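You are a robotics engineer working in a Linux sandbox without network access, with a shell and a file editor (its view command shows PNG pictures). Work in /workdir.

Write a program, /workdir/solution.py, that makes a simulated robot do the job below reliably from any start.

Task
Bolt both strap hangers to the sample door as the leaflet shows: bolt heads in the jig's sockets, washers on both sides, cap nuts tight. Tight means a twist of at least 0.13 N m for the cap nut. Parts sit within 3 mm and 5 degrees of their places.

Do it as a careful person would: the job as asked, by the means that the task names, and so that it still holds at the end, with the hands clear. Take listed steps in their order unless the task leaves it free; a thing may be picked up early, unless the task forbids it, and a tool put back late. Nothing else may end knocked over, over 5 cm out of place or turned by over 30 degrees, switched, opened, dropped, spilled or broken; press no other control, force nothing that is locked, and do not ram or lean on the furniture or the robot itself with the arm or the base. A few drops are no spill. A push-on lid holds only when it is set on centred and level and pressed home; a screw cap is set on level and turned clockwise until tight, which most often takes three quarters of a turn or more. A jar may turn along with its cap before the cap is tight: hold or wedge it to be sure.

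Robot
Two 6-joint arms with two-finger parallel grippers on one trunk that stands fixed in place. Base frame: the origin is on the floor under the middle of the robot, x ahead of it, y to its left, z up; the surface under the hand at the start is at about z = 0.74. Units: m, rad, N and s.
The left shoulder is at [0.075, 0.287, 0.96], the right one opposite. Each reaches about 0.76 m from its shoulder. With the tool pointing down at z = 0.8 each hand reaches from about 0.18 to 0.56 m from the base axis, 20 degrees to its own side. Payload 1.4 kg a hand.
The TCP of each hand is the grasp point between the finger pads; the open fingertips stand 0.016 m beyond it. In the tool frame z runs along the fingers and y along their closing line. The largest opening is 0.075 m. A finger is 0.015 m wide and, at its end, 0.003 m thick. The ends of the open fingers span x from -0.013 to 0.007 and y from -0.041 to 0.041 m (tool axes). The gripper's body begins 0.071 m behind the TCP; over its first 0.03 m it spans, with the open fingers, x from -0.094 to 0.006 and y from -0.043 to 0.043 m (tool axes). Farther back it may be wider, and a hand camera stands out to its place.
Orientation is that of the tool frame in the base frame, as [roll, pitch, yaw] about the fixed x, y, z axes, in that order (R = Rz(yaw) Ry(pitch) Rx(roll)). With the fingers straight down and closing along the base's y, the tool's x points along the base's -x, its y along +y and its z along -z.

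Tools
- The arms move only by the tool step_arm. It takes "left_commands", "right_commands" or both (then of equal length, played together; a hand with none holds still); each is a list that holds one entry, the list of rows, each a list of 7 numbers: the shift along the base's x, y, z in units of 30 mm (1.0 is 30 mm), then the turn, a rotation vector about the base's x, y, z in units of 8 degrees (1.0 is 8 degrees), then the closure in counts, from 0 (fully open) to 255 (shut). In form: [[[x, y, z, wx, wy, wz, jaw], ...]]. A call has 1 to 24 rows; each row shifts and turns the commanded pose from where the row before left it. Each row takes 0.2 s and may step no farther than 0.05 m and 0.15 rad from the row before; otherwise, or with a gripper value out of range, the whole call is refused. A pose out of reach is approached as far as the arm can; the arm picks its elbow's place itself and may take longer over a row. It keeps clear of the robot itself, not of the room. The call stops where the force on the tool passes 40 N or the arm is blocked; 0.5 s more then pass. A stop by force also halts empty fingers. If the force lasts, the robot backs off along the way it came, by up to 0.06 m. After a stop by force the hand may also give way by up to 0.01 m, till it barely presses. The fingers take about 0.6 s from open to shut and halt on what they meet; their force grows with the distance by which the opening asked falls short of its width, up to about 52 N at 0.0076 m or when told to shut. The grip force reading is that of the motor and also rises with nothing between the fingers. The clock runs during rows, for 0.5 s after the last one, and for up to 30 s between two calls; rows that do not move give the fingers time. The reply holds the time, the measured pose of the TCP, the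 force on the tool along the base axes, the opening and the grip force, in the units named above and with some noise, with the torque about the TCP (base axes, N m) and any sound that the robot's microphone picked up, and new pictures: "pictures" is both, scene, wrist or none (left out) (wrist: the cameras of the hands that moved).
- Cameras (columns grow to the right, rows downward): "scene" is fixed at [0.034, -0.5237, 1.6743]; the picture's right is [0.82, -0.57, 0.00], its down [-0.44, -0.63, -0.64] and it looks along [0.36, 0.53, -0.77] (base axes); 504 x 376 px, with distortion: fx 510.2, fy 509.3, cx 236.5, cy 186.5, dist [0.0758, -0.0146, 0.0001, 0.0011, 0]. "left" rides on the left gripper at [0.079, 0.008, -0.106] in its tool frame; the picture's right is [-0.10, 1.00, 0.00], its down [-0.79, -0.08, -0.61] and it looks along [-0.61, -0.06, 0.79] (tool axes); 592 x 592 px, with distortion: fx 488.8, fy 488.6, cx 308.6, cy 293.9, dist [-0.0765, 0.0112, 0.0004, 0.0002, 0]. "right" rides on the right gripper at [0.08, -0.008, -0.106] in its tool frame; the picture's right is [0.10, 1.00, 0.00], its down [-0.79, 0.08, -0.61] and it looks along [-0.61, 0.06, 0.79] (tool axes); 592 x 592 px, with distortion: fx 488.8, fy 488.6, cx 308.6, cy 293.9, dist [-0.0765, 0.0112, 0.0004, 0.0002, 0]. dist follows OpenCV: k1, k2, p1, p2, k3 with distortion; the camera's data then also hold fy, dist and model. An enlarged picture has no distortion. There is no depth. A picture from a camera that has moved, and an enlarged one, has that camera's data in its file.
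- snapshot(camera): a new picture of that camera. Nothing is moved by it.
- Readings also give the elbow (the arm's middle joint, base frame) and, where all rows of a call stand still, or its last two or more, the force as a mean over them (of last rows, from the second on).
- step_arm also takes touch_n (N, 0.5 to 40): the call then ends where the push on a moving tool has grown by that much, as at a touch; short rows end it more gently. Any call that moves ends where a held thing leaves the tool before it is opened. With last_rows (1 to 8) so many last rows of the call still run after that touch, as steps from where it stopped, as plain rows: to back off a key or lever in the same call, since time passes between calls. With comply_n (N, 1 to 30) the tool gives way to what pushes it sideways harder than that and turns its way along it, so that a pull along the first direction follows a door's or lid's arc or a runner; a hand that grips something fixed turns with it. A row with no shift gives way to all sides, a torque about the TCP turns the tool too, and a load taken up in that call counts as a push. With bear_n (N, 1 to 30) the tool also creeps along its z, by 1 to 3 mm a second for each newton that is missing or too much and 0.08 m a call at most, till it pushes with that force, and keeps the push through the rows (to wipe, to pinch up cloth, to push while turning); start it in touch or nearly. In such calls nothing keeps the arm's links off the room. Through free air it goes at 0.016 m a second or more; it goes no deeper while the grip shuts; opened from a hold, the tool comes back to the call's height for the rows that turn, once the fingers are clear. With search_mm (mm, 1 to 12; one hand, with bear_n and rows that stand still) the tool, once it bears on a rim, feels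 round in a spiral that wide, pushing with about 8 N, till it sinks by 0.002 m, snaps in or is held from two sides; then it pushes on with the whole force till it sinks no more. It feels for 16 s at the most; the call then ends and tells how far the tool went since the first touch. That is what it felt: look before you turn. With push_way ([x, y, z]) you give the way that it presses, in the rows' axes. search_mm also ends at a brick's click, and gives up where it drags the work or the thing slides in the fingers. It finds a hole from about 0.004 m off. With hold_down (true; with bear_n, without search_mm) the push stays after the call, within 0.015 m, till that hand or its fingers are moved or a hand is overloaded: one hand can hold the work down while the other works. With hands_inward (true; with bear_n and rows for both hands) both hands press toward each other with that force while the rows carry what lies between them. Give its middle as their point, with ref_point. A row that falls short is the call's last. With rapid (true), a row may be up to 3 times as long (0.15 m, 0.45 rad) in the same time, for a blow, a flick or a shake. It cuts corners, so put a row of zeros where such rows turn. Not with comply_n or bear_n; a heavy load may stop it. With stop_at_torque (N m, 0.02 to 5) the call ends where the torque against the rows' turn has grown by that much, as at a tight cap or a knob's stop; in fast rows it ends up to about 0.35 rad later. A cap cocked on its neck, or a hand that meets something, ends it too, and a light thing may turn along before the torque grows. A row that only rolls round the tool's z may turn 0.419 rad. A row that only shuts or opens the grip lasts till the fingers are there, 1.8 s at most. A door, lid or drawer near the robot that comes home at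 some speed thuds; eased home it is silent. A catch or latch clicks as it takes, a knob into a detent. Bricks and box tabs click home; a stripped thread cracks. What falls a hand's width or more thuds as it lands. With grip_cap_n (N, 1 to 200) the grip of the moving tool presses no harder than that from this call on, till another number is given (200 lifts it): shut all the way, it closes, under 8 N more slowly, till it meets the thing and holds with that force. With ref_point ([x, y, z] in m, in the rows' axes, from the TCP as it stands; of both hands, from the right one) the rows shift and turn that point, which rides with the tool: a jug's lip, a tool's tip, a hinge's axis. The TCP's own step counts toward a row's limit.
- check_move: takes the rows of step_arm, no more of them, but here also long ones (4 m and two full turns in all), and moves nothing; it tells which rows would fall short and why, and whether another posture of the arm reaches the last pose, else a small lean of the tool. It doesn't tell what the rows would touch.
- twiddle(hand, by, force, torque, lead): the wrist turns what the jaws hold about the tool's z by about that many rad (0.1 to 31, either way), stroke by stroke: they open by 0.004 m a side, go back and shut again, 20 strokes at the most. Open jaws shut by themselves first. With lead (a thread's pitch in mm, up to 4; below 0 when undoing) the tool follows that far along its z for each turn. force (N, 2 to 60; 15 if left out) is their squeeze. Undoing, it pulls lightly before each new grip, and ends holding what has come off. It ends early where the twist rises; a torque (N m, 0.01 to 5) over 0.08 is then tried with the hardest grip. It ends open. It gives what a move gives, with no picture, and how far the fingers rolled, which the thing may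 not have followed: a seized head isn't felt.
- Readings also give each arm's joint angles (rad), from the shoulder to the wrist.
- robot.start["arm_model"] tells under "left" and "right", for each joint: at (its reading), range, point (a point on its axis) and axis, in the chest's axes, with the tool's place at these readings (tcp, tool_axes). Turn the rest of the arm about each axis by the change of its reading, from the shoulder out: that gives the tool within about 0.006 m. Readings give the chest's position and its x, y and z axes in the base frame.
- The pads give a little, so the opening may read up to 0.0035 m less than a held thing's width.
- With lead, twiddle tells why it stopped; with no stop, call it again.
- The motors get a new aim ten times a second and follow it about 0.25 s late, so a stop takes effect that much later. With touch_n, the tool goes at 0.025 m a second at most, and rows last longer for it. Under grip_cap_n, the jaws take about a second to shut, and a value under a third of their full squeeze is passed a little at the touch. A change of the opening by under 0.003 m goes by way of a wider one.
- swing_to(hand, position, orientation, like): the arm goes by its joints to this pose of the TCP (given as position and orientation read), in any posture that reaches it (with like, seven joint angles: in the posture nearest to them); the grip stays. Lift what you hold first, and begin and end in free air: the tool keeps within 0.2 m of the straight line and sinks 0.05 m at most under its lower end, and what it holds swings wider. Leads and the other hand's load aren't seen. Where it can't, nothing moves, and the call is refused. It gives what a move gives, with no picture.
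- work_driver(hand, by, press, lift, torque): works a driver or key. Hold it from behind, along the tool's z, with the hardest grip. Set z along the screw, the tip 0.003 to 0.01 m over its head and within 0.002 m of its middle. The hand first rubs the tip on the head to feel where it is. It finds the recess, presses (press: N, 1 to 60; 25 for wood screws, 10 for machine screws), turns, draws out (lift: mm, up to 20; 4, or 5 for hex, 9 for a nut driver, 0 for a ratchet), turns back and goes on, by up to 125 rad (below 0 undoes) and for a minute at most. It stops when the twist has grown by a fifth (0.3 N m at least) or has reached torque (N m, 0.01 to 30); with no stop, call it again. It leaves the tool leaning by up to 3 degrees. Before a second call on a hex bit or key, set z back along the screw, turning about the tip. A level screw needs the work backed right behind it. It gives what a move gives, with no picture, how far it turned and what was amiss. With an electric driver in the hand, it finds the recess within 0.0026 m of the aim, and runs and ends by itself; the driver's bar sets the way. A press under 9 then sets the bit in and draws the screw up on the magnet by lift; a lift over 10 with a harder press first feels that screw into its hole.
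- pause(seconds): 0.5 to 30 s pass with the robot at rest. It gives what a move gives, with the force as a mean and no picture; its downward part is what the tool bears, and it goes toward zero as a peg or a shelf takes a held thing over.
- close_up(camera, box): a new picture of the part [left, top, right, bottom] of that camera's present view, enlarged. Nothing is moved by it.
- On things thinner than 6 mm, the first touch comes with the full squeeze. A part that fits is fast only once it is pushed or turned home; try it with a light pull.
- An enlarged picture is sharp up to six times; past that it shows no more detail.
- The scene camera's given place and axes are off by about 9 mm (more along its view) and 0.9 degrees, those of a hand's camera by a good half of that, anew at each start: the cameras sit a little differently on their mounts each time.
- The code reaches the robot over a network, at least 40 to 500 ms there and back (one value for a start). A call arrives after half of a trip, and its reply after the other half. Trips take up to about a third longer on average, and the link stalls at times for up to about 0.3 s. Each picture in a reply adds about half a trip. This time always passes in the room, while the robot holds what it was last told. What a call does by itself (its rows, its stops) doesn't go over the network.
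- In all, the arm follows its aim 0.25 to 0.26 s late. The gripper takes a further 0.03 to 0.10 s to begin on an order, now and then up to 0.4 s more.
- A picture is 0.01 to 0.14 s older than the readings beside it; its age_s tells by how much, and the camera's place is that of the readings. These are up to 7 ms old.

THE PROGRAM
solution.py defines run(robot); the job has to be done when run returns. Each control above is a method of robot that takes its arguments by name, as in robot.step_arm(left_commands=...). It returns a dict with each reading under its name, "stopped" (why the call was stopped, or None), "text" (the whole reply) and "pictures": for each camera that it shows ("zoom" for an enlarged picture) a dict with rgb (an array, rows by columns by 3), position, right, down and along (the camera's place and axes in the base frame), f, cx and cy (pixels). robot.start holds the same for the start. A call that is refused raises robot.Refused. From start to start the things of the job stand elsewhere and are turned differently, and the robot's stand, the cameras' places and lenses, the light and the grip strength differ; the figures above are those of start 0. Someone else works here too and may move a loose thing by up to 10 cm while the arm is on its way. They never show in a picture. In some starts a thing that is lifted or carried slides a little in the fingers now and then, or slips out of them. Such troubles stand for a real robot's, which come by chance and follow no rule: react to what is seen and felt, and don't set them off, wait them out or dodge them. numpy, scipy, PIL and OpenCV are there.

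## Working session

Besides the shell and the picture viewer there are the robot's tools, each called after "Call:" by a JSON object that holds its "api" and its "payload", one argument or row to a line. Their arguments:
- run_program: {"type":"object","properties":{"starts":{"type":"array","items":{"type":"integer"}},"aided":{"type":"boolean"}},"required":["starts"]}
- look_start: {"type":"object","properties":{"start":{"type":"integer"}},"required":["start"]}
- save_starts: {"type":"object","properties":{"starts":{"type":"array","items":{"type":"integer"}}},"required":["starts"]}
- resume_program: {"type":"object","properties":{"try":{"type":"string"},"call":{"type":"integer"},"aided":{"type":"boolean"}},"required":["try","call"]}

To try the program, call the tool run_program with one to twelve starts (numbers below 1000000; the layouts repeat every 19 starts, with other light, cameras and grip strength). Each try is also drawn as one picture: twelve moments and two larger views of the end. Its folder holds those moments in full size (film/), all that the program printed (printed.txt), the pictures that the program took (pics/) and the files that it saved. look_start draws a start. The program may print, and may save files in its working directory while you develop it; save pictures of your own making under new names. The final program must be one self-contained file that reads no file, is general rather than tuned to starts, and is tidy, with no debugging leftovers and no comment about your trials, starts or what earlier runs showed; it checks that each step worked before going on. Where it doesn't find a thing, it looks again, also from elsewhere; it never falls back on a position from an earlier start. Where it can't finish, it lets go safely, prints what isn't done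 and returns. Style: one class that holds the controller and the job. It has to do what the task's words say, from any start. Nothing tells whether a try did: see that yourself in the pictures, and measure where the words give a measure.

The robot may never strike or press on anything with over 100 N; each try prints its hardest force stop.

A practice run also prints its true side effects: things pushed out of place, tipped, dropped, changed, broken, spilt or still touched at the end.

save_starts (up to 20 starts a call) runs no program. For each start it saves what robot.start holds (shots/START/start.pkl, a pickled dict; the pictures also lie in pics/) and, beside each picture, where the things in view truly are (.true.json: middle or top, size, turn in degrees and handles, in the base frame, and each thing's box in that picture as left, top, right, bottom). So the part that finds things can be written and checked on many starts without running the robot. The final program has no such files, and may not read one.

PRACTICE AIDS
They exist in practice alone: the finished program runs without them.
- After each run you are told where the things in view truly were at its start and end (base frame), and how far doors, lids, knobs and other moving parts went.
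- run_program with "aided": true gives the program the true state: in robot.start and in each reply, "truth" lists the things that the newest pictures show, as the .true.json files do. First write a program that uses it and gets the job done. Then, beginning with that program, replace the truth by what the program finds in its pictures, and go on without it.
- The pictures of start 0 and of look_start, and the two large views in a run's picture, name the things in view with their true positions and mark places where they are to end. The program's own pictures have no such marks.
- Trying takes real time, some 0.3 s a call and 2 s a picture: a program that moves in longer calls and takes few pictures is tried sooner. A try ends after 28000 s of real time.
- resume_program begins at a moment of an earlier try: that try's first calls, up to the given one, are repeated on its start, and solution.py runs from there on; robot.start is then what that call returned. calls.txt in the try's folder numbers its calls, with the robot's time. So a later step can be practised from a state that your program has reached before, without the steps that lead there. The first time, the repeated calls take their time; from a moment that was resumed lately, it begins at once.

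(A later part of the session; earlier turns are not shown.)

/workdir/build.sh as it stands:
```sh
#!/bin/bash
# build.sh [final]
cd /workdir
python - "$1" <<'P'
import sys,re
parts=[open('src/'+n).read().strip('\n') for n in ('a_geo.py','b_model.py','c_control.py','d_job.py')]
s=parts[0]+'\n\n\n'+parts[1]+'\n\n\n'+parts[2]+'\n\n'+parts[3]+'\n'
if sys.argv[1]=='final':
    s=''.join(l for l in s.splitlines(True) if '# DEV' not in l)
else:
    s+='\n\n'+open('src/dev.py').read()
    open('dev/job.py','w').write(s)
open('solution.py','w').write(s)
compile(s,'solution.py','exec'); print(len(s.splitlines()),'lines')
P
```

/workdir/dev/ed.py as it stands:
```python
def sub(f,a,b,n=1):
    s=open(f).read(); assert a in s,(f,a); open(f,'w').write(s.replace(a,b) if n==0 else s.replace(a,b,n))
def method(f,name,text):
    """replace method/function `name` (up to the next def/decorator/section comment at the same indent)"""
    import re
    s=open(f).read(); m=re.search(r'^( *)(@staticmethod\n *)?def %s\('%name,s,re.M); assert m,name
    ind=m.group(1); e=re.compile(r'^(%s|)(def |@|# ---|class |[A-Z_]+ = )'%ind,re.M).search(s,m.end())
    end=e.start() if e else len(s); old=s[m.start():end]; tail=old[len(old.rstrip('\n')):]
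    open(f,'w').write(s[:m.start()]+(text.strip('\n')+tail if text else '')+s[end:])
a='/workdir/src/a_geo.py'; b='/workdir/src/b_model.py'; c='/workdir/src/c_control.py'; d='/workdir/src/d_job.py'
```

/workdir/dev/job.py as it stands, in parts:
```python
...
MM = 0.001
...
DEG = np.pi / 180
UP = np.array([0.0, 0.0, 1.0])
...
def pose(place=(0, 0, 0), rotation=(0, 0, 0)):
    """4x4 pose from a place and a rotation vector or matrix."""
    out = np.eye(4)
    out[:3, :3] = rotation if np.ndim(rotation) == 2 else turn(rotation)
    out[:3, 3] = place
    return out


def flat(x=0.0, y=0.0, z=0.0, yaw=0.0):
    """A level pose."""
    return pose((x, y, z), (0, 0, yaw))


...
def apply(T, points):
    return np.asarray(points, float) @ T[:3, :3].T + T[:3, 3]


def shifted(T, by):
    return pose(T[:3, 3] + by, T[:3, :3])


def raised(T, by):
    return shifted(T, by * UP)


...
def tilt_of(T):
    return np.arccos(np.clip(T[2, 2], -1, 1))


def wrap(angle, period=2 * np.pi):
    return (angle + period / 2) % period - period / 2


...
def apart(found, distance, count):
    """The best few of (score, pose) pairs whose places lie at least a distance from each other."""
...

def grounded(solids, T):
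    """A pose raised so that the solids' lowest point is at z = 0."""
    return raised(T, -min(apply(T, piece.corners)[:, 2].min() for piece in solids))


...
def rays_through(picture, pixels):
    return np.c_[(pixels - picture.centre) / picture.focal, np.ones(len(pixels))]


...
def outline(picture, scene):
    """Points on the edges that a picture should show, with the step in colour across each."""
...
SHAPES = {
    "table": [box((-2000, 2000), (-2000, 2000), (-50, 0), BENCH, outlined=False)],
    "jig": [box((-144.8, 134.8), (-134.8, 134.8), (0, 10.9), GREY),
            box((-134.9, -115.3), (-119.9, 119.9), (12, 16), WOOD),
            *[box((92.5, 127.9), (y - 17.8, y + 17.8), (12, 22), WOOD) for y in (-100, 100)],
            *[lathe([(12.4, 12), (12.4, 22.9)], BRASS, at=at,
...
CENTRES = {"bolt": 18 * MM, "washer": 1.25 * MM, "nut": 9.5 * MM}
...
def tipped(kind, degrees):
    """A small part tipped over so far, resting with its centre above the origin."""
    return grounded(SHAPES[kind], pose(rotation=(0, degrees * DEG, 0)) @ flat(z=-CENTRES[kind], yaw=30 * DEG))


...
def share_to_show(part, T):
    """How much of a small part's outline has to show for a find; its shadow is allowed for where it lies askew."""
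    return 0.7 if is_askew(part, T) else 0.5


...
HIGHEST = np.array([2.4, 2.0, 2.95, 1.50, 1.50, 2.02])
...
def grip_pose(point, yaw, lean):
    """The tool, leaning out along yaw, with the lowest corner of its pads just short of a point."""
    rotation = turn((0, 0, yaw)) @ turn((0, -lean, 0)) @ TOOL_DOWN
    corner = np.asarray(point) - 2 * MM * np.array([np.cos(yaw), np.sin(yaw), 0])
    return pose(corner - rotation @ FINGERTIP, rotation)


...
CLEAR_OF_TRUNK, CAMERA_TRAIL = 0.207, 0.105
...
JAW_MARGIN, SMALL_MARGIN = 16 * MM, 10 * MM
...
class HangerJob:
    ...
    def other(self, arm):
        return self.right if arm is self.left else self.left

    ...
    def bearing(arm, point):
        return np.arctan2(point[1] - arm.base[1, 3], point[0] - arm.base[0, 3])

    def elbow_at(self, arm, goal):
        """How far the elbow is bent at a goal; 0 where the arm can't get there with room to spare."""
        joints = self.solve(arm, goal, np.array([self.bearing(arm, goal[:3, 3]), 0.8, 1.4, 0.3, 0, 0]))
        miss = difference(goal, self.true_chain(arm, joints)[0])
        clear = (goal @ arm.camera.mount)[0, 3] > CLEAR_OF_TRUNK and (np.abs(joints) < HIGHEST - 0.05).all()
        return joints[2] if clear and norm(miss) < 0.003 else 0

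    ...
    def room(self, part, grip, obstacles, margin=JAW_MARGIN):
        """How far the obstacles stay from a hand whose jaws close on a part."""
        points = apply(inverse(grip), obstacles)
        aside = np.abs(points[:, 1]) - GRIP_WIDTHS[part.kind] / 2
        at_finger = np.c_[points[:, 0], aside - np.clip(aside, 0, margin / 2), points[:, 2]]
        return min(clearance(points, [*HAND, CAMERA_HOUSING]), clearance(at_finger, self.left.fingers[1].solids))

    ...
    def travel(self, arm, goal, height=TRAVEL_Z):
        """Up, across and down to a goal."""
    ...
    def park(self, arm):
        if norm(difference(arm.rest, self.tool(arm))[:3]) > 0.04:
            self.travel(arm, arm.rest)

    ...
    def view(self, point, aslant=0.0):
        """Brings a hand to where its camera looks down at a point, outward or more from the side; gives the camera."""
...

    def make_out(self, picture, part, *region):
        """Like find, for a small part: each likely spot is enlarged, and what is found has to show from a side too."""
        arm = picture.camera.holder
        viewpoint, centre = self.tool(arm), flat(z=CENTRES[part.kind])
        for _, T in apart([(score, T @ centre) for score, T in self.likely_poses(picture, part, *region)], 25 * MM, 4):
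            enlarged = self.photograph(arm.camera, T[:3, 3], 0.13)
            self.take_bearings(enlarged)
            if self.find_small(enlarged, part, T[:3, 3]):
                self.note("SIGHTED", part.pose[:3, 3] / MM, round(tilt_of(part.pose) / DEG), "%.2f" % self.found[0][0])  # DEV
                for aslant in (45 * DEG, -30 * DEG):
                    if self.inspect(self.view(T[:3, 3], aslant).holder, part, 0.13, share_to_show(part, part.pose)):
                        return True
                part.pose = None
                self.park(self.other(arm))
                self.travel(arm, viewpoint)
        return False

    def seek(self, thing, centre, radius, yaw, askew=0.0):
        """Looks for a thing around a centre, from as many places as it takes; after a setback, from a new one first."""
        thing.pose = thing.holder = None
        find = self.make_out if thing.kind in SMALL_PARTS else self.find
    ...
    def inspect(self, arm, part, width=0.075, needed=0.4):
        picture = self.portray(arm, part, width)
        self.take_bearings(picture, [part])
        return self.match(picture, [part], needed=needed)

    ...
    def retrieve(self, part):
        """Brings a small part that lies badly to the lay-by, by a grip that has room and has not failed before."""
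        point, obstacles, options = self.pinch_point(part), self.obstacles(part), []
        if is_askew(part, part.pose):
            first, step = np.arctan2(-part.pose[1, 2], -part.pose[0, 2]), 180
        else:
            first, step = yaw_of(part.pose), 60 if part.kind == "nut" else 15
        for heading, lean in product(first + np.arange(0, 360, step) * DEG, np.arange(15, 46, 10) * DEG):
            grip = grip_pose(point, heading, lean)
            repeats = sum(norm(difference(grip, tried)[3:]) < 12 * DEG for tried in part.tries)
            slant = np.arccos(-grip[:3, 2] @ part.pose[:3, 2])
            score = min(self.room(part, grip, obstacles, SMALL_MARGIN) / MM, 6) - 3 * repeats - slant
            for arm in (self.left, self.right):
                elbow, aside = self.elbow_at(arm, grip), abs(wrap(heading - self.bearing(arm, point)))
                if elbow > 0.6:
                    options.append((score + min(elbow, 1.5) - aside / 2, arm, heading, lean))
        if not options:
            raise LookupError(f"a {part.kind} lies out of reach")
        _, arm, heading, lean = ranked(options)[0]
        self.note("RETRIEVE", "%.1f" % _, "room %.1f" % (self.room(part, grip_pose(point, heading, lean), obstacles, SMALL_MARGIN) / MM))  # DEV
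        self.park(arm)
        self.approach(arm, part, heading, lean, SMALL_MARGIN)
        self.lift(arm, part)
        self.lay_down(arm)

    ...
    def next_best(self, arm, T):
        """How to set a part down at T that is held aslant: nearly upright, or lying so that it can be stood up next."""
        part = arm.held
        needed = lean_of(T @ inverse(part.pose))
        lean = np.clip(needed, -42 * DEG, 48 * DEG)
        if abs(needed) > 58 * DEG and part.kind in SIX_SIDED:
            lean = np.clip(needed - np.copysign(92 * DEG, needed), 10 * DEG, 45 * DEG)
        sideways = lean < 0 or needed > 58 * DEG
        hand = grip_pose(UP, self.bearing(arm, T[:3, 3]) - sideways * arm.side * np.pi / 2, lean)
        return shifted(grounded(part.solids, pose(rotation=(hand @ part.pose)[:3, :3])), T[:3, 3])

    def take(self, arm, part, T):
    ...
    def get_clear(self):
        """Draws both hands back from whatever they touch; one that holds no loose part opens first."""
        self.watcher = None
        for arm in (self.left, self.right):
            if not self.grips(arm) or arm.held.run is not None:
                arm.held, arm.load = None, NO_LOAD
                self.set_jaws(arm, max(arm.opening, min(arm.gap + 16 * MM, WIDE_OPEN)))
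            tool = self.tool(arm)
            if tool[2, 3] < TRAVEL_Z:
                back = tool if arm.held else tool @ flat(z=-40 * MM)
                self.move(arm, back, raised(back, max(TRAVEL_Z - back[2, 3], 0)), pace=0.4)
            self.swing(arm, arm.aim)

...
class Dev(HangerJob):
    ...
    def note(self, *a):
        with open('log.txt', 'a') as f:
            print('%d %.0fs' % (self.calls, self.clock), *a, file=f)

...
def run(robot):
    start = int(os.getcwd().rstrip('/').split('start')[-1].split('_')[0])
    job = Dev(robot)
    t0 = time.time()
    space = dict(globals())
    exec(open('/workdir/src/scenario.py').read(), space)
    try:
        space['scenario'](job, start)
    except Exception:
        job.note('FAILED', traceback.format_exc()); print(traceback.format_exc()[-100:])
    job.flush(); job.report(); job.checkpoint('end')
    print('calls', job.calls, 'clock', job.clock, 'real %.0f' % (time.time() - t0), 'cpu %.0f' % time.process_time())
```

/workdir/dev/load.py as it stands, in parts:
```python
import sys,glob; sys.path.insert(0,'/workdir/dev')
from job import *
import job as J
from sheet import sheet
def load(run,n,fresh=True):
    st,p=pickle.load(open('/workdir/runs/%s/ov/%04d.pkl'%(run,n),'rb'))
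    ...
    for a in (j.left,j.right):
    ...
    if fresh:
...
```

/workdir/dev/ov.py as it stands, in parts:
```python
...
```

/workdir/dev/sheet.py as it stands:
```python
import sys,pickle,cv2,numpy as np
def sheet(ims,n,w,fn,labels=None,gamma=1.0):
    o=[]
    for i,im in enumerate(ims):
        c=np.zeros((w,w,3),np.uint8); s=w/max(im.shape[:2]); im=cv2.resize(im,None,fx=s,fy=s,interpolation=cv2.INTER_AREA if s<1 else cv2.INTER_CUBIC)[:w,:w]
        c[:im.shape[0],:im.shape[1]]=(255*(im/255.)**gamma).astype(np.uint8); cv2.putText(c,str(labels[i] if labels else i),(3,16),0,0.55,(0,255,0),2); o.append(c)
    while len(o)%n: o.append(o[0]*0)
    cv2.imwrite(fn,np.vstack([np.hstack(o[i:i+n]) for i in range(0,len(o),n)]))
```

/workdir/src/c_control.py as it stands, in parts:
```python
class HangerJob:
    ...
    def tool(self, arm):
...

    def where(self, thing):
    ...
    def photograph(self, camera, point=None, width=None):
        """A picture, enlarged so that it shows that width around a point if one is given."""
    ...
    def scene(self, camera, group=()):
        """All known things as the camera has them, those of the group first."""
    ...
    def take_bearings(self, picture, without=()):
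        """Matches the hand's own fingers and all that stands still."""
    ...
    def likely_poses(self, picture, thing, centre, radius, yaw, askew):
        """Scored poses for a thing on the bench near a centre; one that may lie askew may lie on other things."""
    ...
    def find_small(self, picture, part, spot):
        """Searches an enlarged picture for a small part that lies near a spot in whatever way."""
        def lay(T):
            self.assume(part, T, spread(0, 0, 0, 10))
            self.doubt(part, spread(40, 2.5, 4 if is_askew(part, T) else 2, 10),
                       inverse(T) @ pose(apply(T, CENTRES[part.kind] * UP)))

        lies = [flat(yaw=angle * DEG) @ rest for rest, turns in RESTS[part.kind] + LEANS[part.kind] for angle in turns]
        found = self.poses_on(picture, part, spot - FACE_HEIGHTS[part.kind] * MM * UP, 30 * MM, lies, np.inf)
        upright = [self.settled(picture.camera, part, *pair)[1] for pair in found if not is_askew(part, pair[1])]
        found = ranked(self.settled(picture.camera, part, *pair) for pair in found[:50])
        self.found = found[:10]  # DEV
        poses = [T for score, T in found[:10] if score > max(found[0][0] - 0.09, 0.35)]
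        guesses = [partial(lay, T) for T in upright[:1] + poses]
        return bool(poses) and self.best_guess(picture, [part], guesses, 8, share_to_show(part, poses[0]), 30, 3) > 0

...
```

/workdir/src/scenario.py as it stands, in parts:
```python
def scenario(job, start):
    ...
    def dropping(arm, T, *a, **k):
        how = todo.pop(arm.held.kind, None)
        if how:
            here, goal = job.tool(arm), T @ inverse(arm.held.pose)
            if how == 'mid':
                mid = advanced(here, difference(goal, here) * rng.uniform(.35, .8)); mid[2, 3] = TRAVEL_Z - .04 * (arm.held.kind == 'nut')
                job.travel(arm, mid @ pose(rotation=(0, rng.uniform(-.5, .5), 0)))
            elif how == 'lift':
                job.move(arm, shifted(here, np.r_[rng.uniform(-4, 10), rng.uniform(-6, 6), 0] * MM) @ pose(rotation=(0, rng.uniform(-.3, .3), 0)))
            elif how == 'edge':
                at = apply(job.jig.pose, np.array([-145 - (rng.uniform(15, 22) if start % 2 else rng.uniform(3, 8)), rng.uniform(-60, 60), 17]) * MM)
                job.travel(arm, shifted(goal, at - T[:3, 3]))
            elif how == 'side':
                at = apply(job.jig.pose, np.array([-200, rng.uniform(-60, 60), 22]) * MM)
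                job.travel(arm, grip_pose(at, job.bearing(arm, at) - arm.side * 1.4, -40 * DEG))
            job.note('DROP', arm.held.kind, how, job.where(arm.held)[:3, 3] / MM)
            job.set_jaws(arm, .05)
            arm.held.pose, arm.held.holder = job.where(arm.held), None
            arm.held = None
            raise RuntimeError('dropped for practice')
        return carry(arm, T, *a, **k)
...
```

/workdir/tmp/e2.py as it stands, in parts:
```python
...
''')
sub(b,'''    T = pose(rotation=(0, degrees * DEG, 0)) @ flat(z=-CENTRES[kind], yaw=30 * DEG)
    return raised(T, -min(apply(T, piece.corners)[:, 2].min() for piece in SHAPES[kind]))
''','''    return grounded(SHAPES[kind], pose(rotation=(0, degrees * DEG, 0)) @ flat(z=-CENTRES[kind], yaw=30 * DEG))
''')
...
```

View /workdir/tmp/a.png

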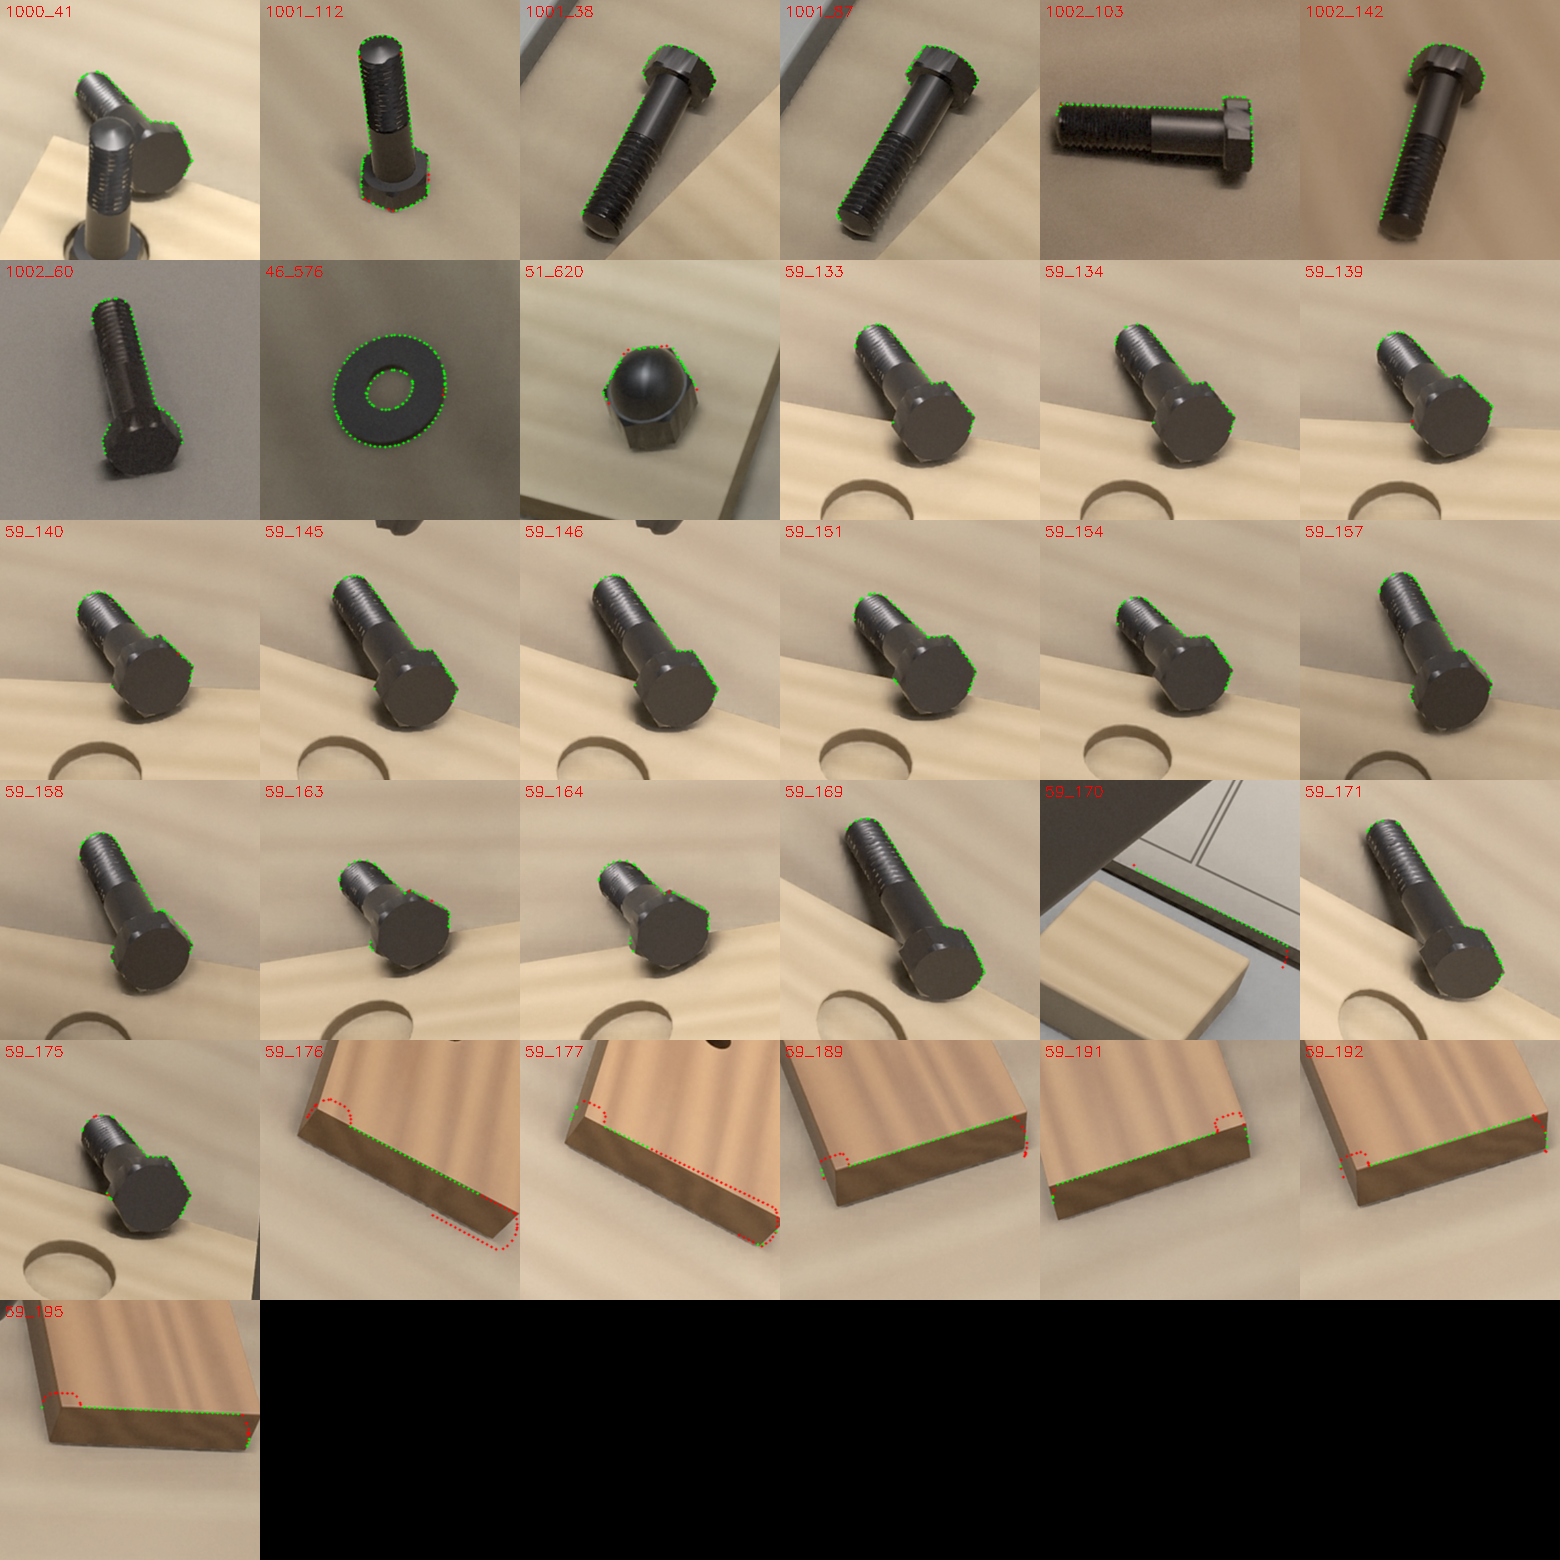

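```bash
cd /workdir; rm tmp/a.png; python dev/ov.py runs/021_start1006 3 420 234 235 238 245 252 258
```

```text
(no output)
```

View /workdir/tmp/a.png

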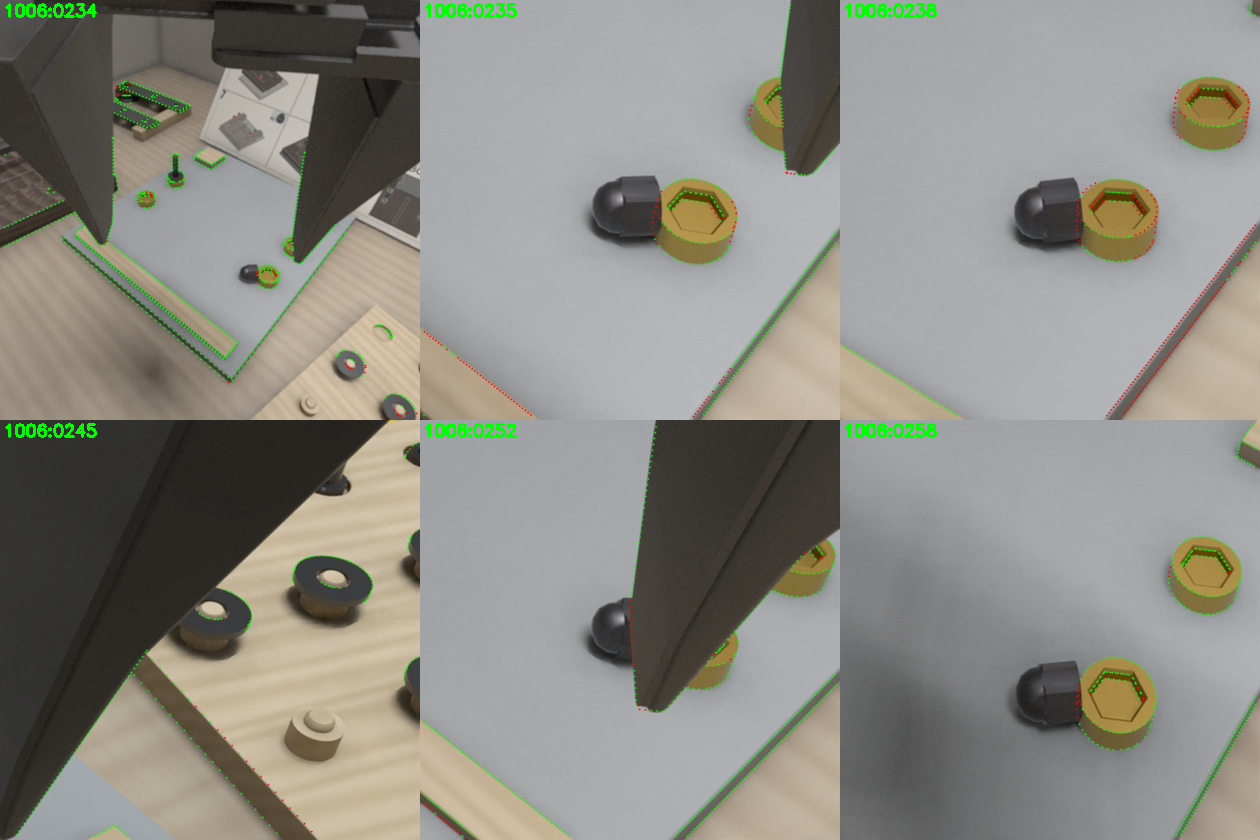

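```bash
cd /workdir; cat > tmp/t4.py <<'P'
import sys; sys.path.insert(0,'dev')
from load import *
for run,n in [('021_start1006',235),('021_start1006',238),('021_start1006',258),('021_start1003',183)]:
    j,p=load(run,n); kind='nut'
    part=[t for t in j.things if t.kind==kind and t.pose is None][0]
    j.take_bearings(p)
    cam=j.where(p.camera); ray=cam[:3,:3]@rays_through(p,np.array([p.size/2]))[0]
    at=cam[:3,3]+ray*(0.761-cam[2,3])/ray[2]
    res=[]; m=j.match
    def match(pic,g,*a):
        pic.weights=np.zeros(1); t0=tilt_of(part.pose)/DEG; n0=len(outline(pic,j.scene(pic.camera,g)).owner)
        s=m(pic,g,*a); res.append('%.0f/%d/%.2f t%.0f>%.0f'%(s,n0,pic.weights.mean(),t0,tilt_of(part.pose)/DEG)); return s
    j.match=match
    ok=j.find_small(p,part,at)
    print(n,ok,res); print('   ',['%.2f t%.0f h%.0f z%.0f'%(s,tilt_of(T)/DEG,np.arctan2(T[1,2],T[0,2])/DEG,apply(T,(0,0,.0095))[2]/MM) for s,T in j.found])
    if ok: print('    ->',apply(part.pose,(0,0,.01))/MM,np.arctan2(part.pose[1,2],part.pose[0,2])/DEG)
P
python tmp/t4.py
```

```text
235 False ['0/71/0.35 t0>0', '0/29/0.86 t90>90', '0/29/0.89 t90>90', '0/33/0.52 t120>120', '0/56/0.31 t0>0', '0/63/0.23 t0>0', '0/72/0.41 t0>0', '0/30/0.54 t120>120', '0/31/0.88 t120>120', '0/39/0.56 t120>120', '0/31/0.64 t25>25']
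    ['0.51 t90 h15 z760', '0.50 t90 h30 z760', '0.49 t120 h45 z760', '0.49 t0 h0 z760', '0.48 t0 h0 z760', '0.47 t0 h0 z760', '0.47 t120 h30 z760', '0.44 t120 h15 z760', '0.44 t120 h60 z761', '0.42 t25 h-120 z763']
238 False ['0/51/0.24 t0>0', '0/32/0.59 t90>90', '0/28/0.42 t90>90', '0/51/0.24 t0>0', '0/55/0.31 t0>0', '0/62/0.37 t0>0', '0/37/0.90 t120>120', '0/30/0.51 t120>120', '0/30/0.87 t90>90', '0/39/0.64 t120>120', '0/36/0.54 t120>120']
    ['0.52 t90 h15 z760', '0.51 t90 h30 z760', '0.51 t0 h0 z760', '0.51 t0 h0 z760', '0.49 t0 h0 z760', '0.49 t120 h45 z760', '0.48 t120 h30 z760', '0.44 t90 h105 z759', '0.44 t120 h60 z761', '0.43 t120 h15 z760']
258 False ['0/69/0.33 t0>0', '0/69/0.33 t0>0', '0/63/0.33 t0>0', '0/33/0.39 t90>90', '0/32/0.30 t90>90', '0/69/0.32 t0>0', '0/73/0.28 t0>0', '0/36/0.41 t120>120', '0/33/0.73 t90>90', '1/47/0.52 t25>27']
    ['0.49 t0 h0 z760', '0.48 t0 h0 z760', '0.47 t90 h15 z760', '0.47 t90 h30 z760', '0.46 t0 h0 z760', '0.46 t0 h0 z761', '0.42 t120 h45 z759', '0.42 t90 h105 z759', '0.41 t25 h180 z765', '0.40 t120 h30 z758']
183 True ['0/70/0.39 t0>0', '8/44/0.89 t90>89', '9/41/0.90 t90>89', '9/35/0.89 t90>89', '0/70/0.39 t0>0', '7/43/0.87 t90>89', '3/36/0.80 t90>86', '0/39/0.57 t90>90', '0/45/0.45 t90>90', '0/34/0.50 t90>90', '0/36/0.48 t90>90']
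    ['0.71 t90 h-165 z760', '0.71 t90 h180 z760', '0.69 t90 h165 z760', '0.68 t0 h0 z760', '0.68 t90 h-150 z760', '0.67 t90 h150 z760', '0.67 t90 h-45 z760', '0.67 t90 h-60 z760', '0.67 t90 h45 z760', '0.67 t90 h30 z760']
    -> [553.23  56.2  759.53] -174.05475847587968
```

```bash
cd /workdir; cat > tmp/e5.py <<'P'
import sys; sys.path.insert(0,'dev')
from ed import *
sub(c,'for pair in found[:50])','for pair in found[:80])')
sub(c,'poses = [T for score, T in found[:10] if score > max(found[0][0] - 0.09, 0.35)]','poses = [T for score, T in found[:40] if score > max(found[0][0] - 0.11, 0.35)]')
sub(c,'share_to_show(part, poses[0]), 30, 3)','share_to_show(part, poses[0]), 26, 3)')
method(d,'make_out','''
    def make_out(self, picture, part, *region):
        """Like find, for a small part: each likely spot is enlarged, and what is found has to show from a side too."""
        arm, centre, width = picture.camera.holder, flat(z=CENTRES[part.kind]), 0.12 if part.kind == "bolt" else 0.09
        viewpoint = self.tool(arm)
        for _, T in apart([(score, T @ centre) for score, T in self.likely_poses(picture, part, *region)], 25 * MM, 4):
            enlarged = self.photograph(arm.camera, T[:3, 3], width)
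            self.take_bearings(enlarged)
            if self.find_small(enlarged, part, T[:3, 3]):
                self.note("SIGHTED", part.pose[:3, 3] / MM, round(tilt_of(part.pose) / DEG), "%.2f" % self.found[0][0])  # DEV
                for aslant in (45 * DEG, -30 * DEG):
                    camera = self.view(T[:3, 3], aslant)
                    self.take_bearings(self.photograph(camera), [part])
                    if self.inspect(camera.holder, part, width, share_to_show(part, part.pose)):
                        return True
                part.pose = None
                self.park(self.other(arm))
                self.travel(arm, viewpoint)
        return False
''')
sub(a,'''def grounded(solids, T):
    """A pose raised so that the solids' lowest point is at z = 0."""
    return raised(T, -min(apply(T, piece.corners)[:, 2].min() for piece in solids))
''','''def lowest(solids, T):
    return min(apply(T, piece.corners)[:, 2].min() for piece in solids)
''')
sub(b,'''    return grounded(SHAPES[kind], pose(rotation=(0, degrees * DEG, 0)) @ flat(z=-CENTRES[kind], yaw=30 * DEG))
''','''    T = pose(rotation=(0, degrees * DEG, 0)) @ flat(z=-CENTRES[kind], yaw=30 * DEG)
    return raised(T, -lowest(SHAPES[kind], T))
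''')
sub(d,'''        hand = grip_pose(UP, self.bearing(arm, T[:3, 3]) - sideways * arm.side * np.pi / 2, lean)
        return shifted(grounded(part.solids, pose(rotation=(hand @ part.pose)[:3, :3])), T[:3, 3])
''','''        hand = grip_pose(T[:3, 3], self.bearing(arm, T[:3, 3]) - sideways * arm.side * np.pi / 2, lean)
        bottom = min(lowest(part.solids, hand @ part.pose), lowest(arm.fingers[0].solids, hand))
        return raised(hand @ part.pose, T[2, 3] - bottom)
''')
sub(d,'''        clear = (goal @ arm.camera.mount)[0, 3] > CLEAR_OF_TRUNK and (np.abs(joints) < HIGHEST - 0.05).all()''','''        clear = self.off_trunk(arm, goal) > 0 and (np.abs(joints) < HIGHEST - 0.05).all()''')
sub(d,'''    def elbow_at(self, arm, goal):''','''    @staticmethod
    def off_trunk(arm, tool):
        return (tool @ arm.camera.mount)[0, 3] - CLEAR_OF_TRUNK

    def elbow_at(self, arm, goal):''')
sub(d,'''            score = min(self.room(part, grip, obstacles, SMALL_MARGIN) / MM, 6) - 3 * repeats - slant
''','''            room = min(self.room(part, grip, obstacles, SMALL_MARGIN), 0.3 * self.off_trunk(self.left, grip), 6 * MM)
            score = room / MM - 3 * repeats - slant
''')
sub(d,'''                back = tool if arm.held else tool @ flat(z=-40 * MM)
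''','''                back = tool if arm.held else tool @ flat(z=-40 * MM)
                back = shifted(back, (max(8 * MM - self.off_trunk(arm, back), 0), 0, 0))
''')
P
python tmp/e5.py; ./build.sh; python tmp/t4.py | grep -v "^    \[" | cut -c1-700
```

```text
2071 lines
235 False ['0/71/0.35 t0>0', '0/29/0.54 t90>90', '0/29/0.35 t90>90', '0/33/0.52 t120>120', '0/56/0.31 t0>0', '0/63/0.23 t0>0', '0/72/0.41 t0>0', '0/30/0.54 t120>120', '0/28/0.87 t90>90', '0/27/0.71 t90>90', '0/31/0.52 t120>120', '0/39/0.56 t120>120', '0/30/0.43 t120>120', '0/31/0.64 t25>25', '0/42/0.43 t25>25', '0/45/0.44 t25>25', '0/31/0.26 t120>120', '0/41/0.67 t25>25', '0/32/0.24 t90>90', '1/25/0.75 t120>114', '0/26/0.82 t120>120']
238 True ['0/51/0.24 t0>0', '0/32/0.59 t90>90', '0/28/0.42 t90>90', '0/51/0.24 t0>0', '0/55/0.31 t0>0', '0/62/0.37 t0>0', '0/37/0.39 t120>120', '0/30/0.51 t120>120', '0/35/0.33 t120>120', '5/30/0.89 t90>95', '0/30/0.37 t90>90', '0/30/0.55 t90>90', '0/39/0.64 t120>120', '0/36/0.54 t120>120', '0/37/0.64 t25>25', '0/40/0.35 t25>25', '0/46/0.45 t25>25']
    -> [524.89 -29.52 758.87] 120.01754810171876
258 True ['0/69/0.33 t0>0', '0/69/0.33 t0>0', '0/63/0.33 t0>0', '0/33/0.39 t90>90', '0/32/0.30 t90>90', '0/69/0.32 t0>0', '0/73/0.28 t0>0', '0/36/0.41 t120>120', '11/33/0.87 t90>90', '1/47/0.52 t25>27', '0/29/0.87 t90>90', '0/31/0.42 t120>120', '2/34/0.54 t120>127', '2/34/0.57 t25>25']
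    -> [524.75 -29.83 758.75] 130.15219793365978
183 True ['0/70/0.39 t0>0', '8/44/0.89 t90>89', '9/41/0.90 t90>89', '9/35/0.89 t90>89', '0/70/0.39 t0>0', '7/43/0.87 t90>89', '3/36/0.80 t90>86', '0/39/0.57 t90>90', '0/45/0.45 t90>90', '0/68/0.36 t0>0', '0/34/0.50 t90>90', '0/36/0.48 t90>90', '0/37/0.57 t90>90', '0/41/0.62 t90>90', '0/37/0.50 t90>90', '0/36/0.43 t90>90', '0/70/0.37 t0>0', '0/36/0.48 t90>90', '0/42/0.55 t90>90', '0/37/0.53 t90>90', '0/35/0.34 t90>90', '0/41/0.61 t90>90', '0/42/0.48 t90>90', '0/38/0.53 t90>90', '0/45/0.66 t120>120', '0/38/0.69 t120>120', '0/41/0.42 t120>120', '0/35/0.68 t120>120', '0/37/0.47 t90>90', '0/44/0.45 t120>120', '0/41/0.67 t25>25', '5/35/0.83 t120>104', '0/49/0.68 t25>25', '0/48/0.61 t25>25', '0/37/
    -> [553.23  56.2  759.53] -174.05475847587968
```

```bash
cd /workdir; cat > tmp/e6.py <<'P'
import sys; sys.path.insert(0,'dev')
from ed import *
sub(d,'''            room = min(self.room(part, grip, obstacles, SMALL_MARGIN), 0.3 * self.off_trunk(self.left, grip), 6 * MM)
            score = room / MM - 3 * repeats - slant
            for arm in (self.left, self.right):
                elbow, aside = self.elbow_at(arm, grip), abs(wrap(heading - self.bearing(arm, point)))
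                if elbow > 0.6:
                    options.append((score + min(elbow, 1.5) - aside / 2, arm, heading, lean))
''','''            room = self.room(part, grip, obstacles, SMALL_MARGIN)
            for arm in (self.left, self.right):
                elbow, aside = self.elbow_at(arm, grip), abs(wrap(heading - self.bearing(arm, point)))
                score = min(room, 0.3 * self.off_trunk(arm, grip), 6 * MM) / MM + min(elbow, 1.5)
                if elbow > 0.6:
                    options.append((score - 3 * repeats - slant - aside / 2, arm, heading, lean))
''')
sub('src/scenario.py',"np.array([-200, rng.uniform(-60, 60), 22])","np.array([-215, rng.uniform(-50, -10), 28])")
sub('src/scenario.py',"rng.uniform(15, 22) if start % 2 else rng.uniform(3, 8)","rng.uniform(-4, 1) if start % 2 else rng.uniform(3, 8)")
P
python tmp/e6.py; ./build.sh
```

```text
2071 lines
```

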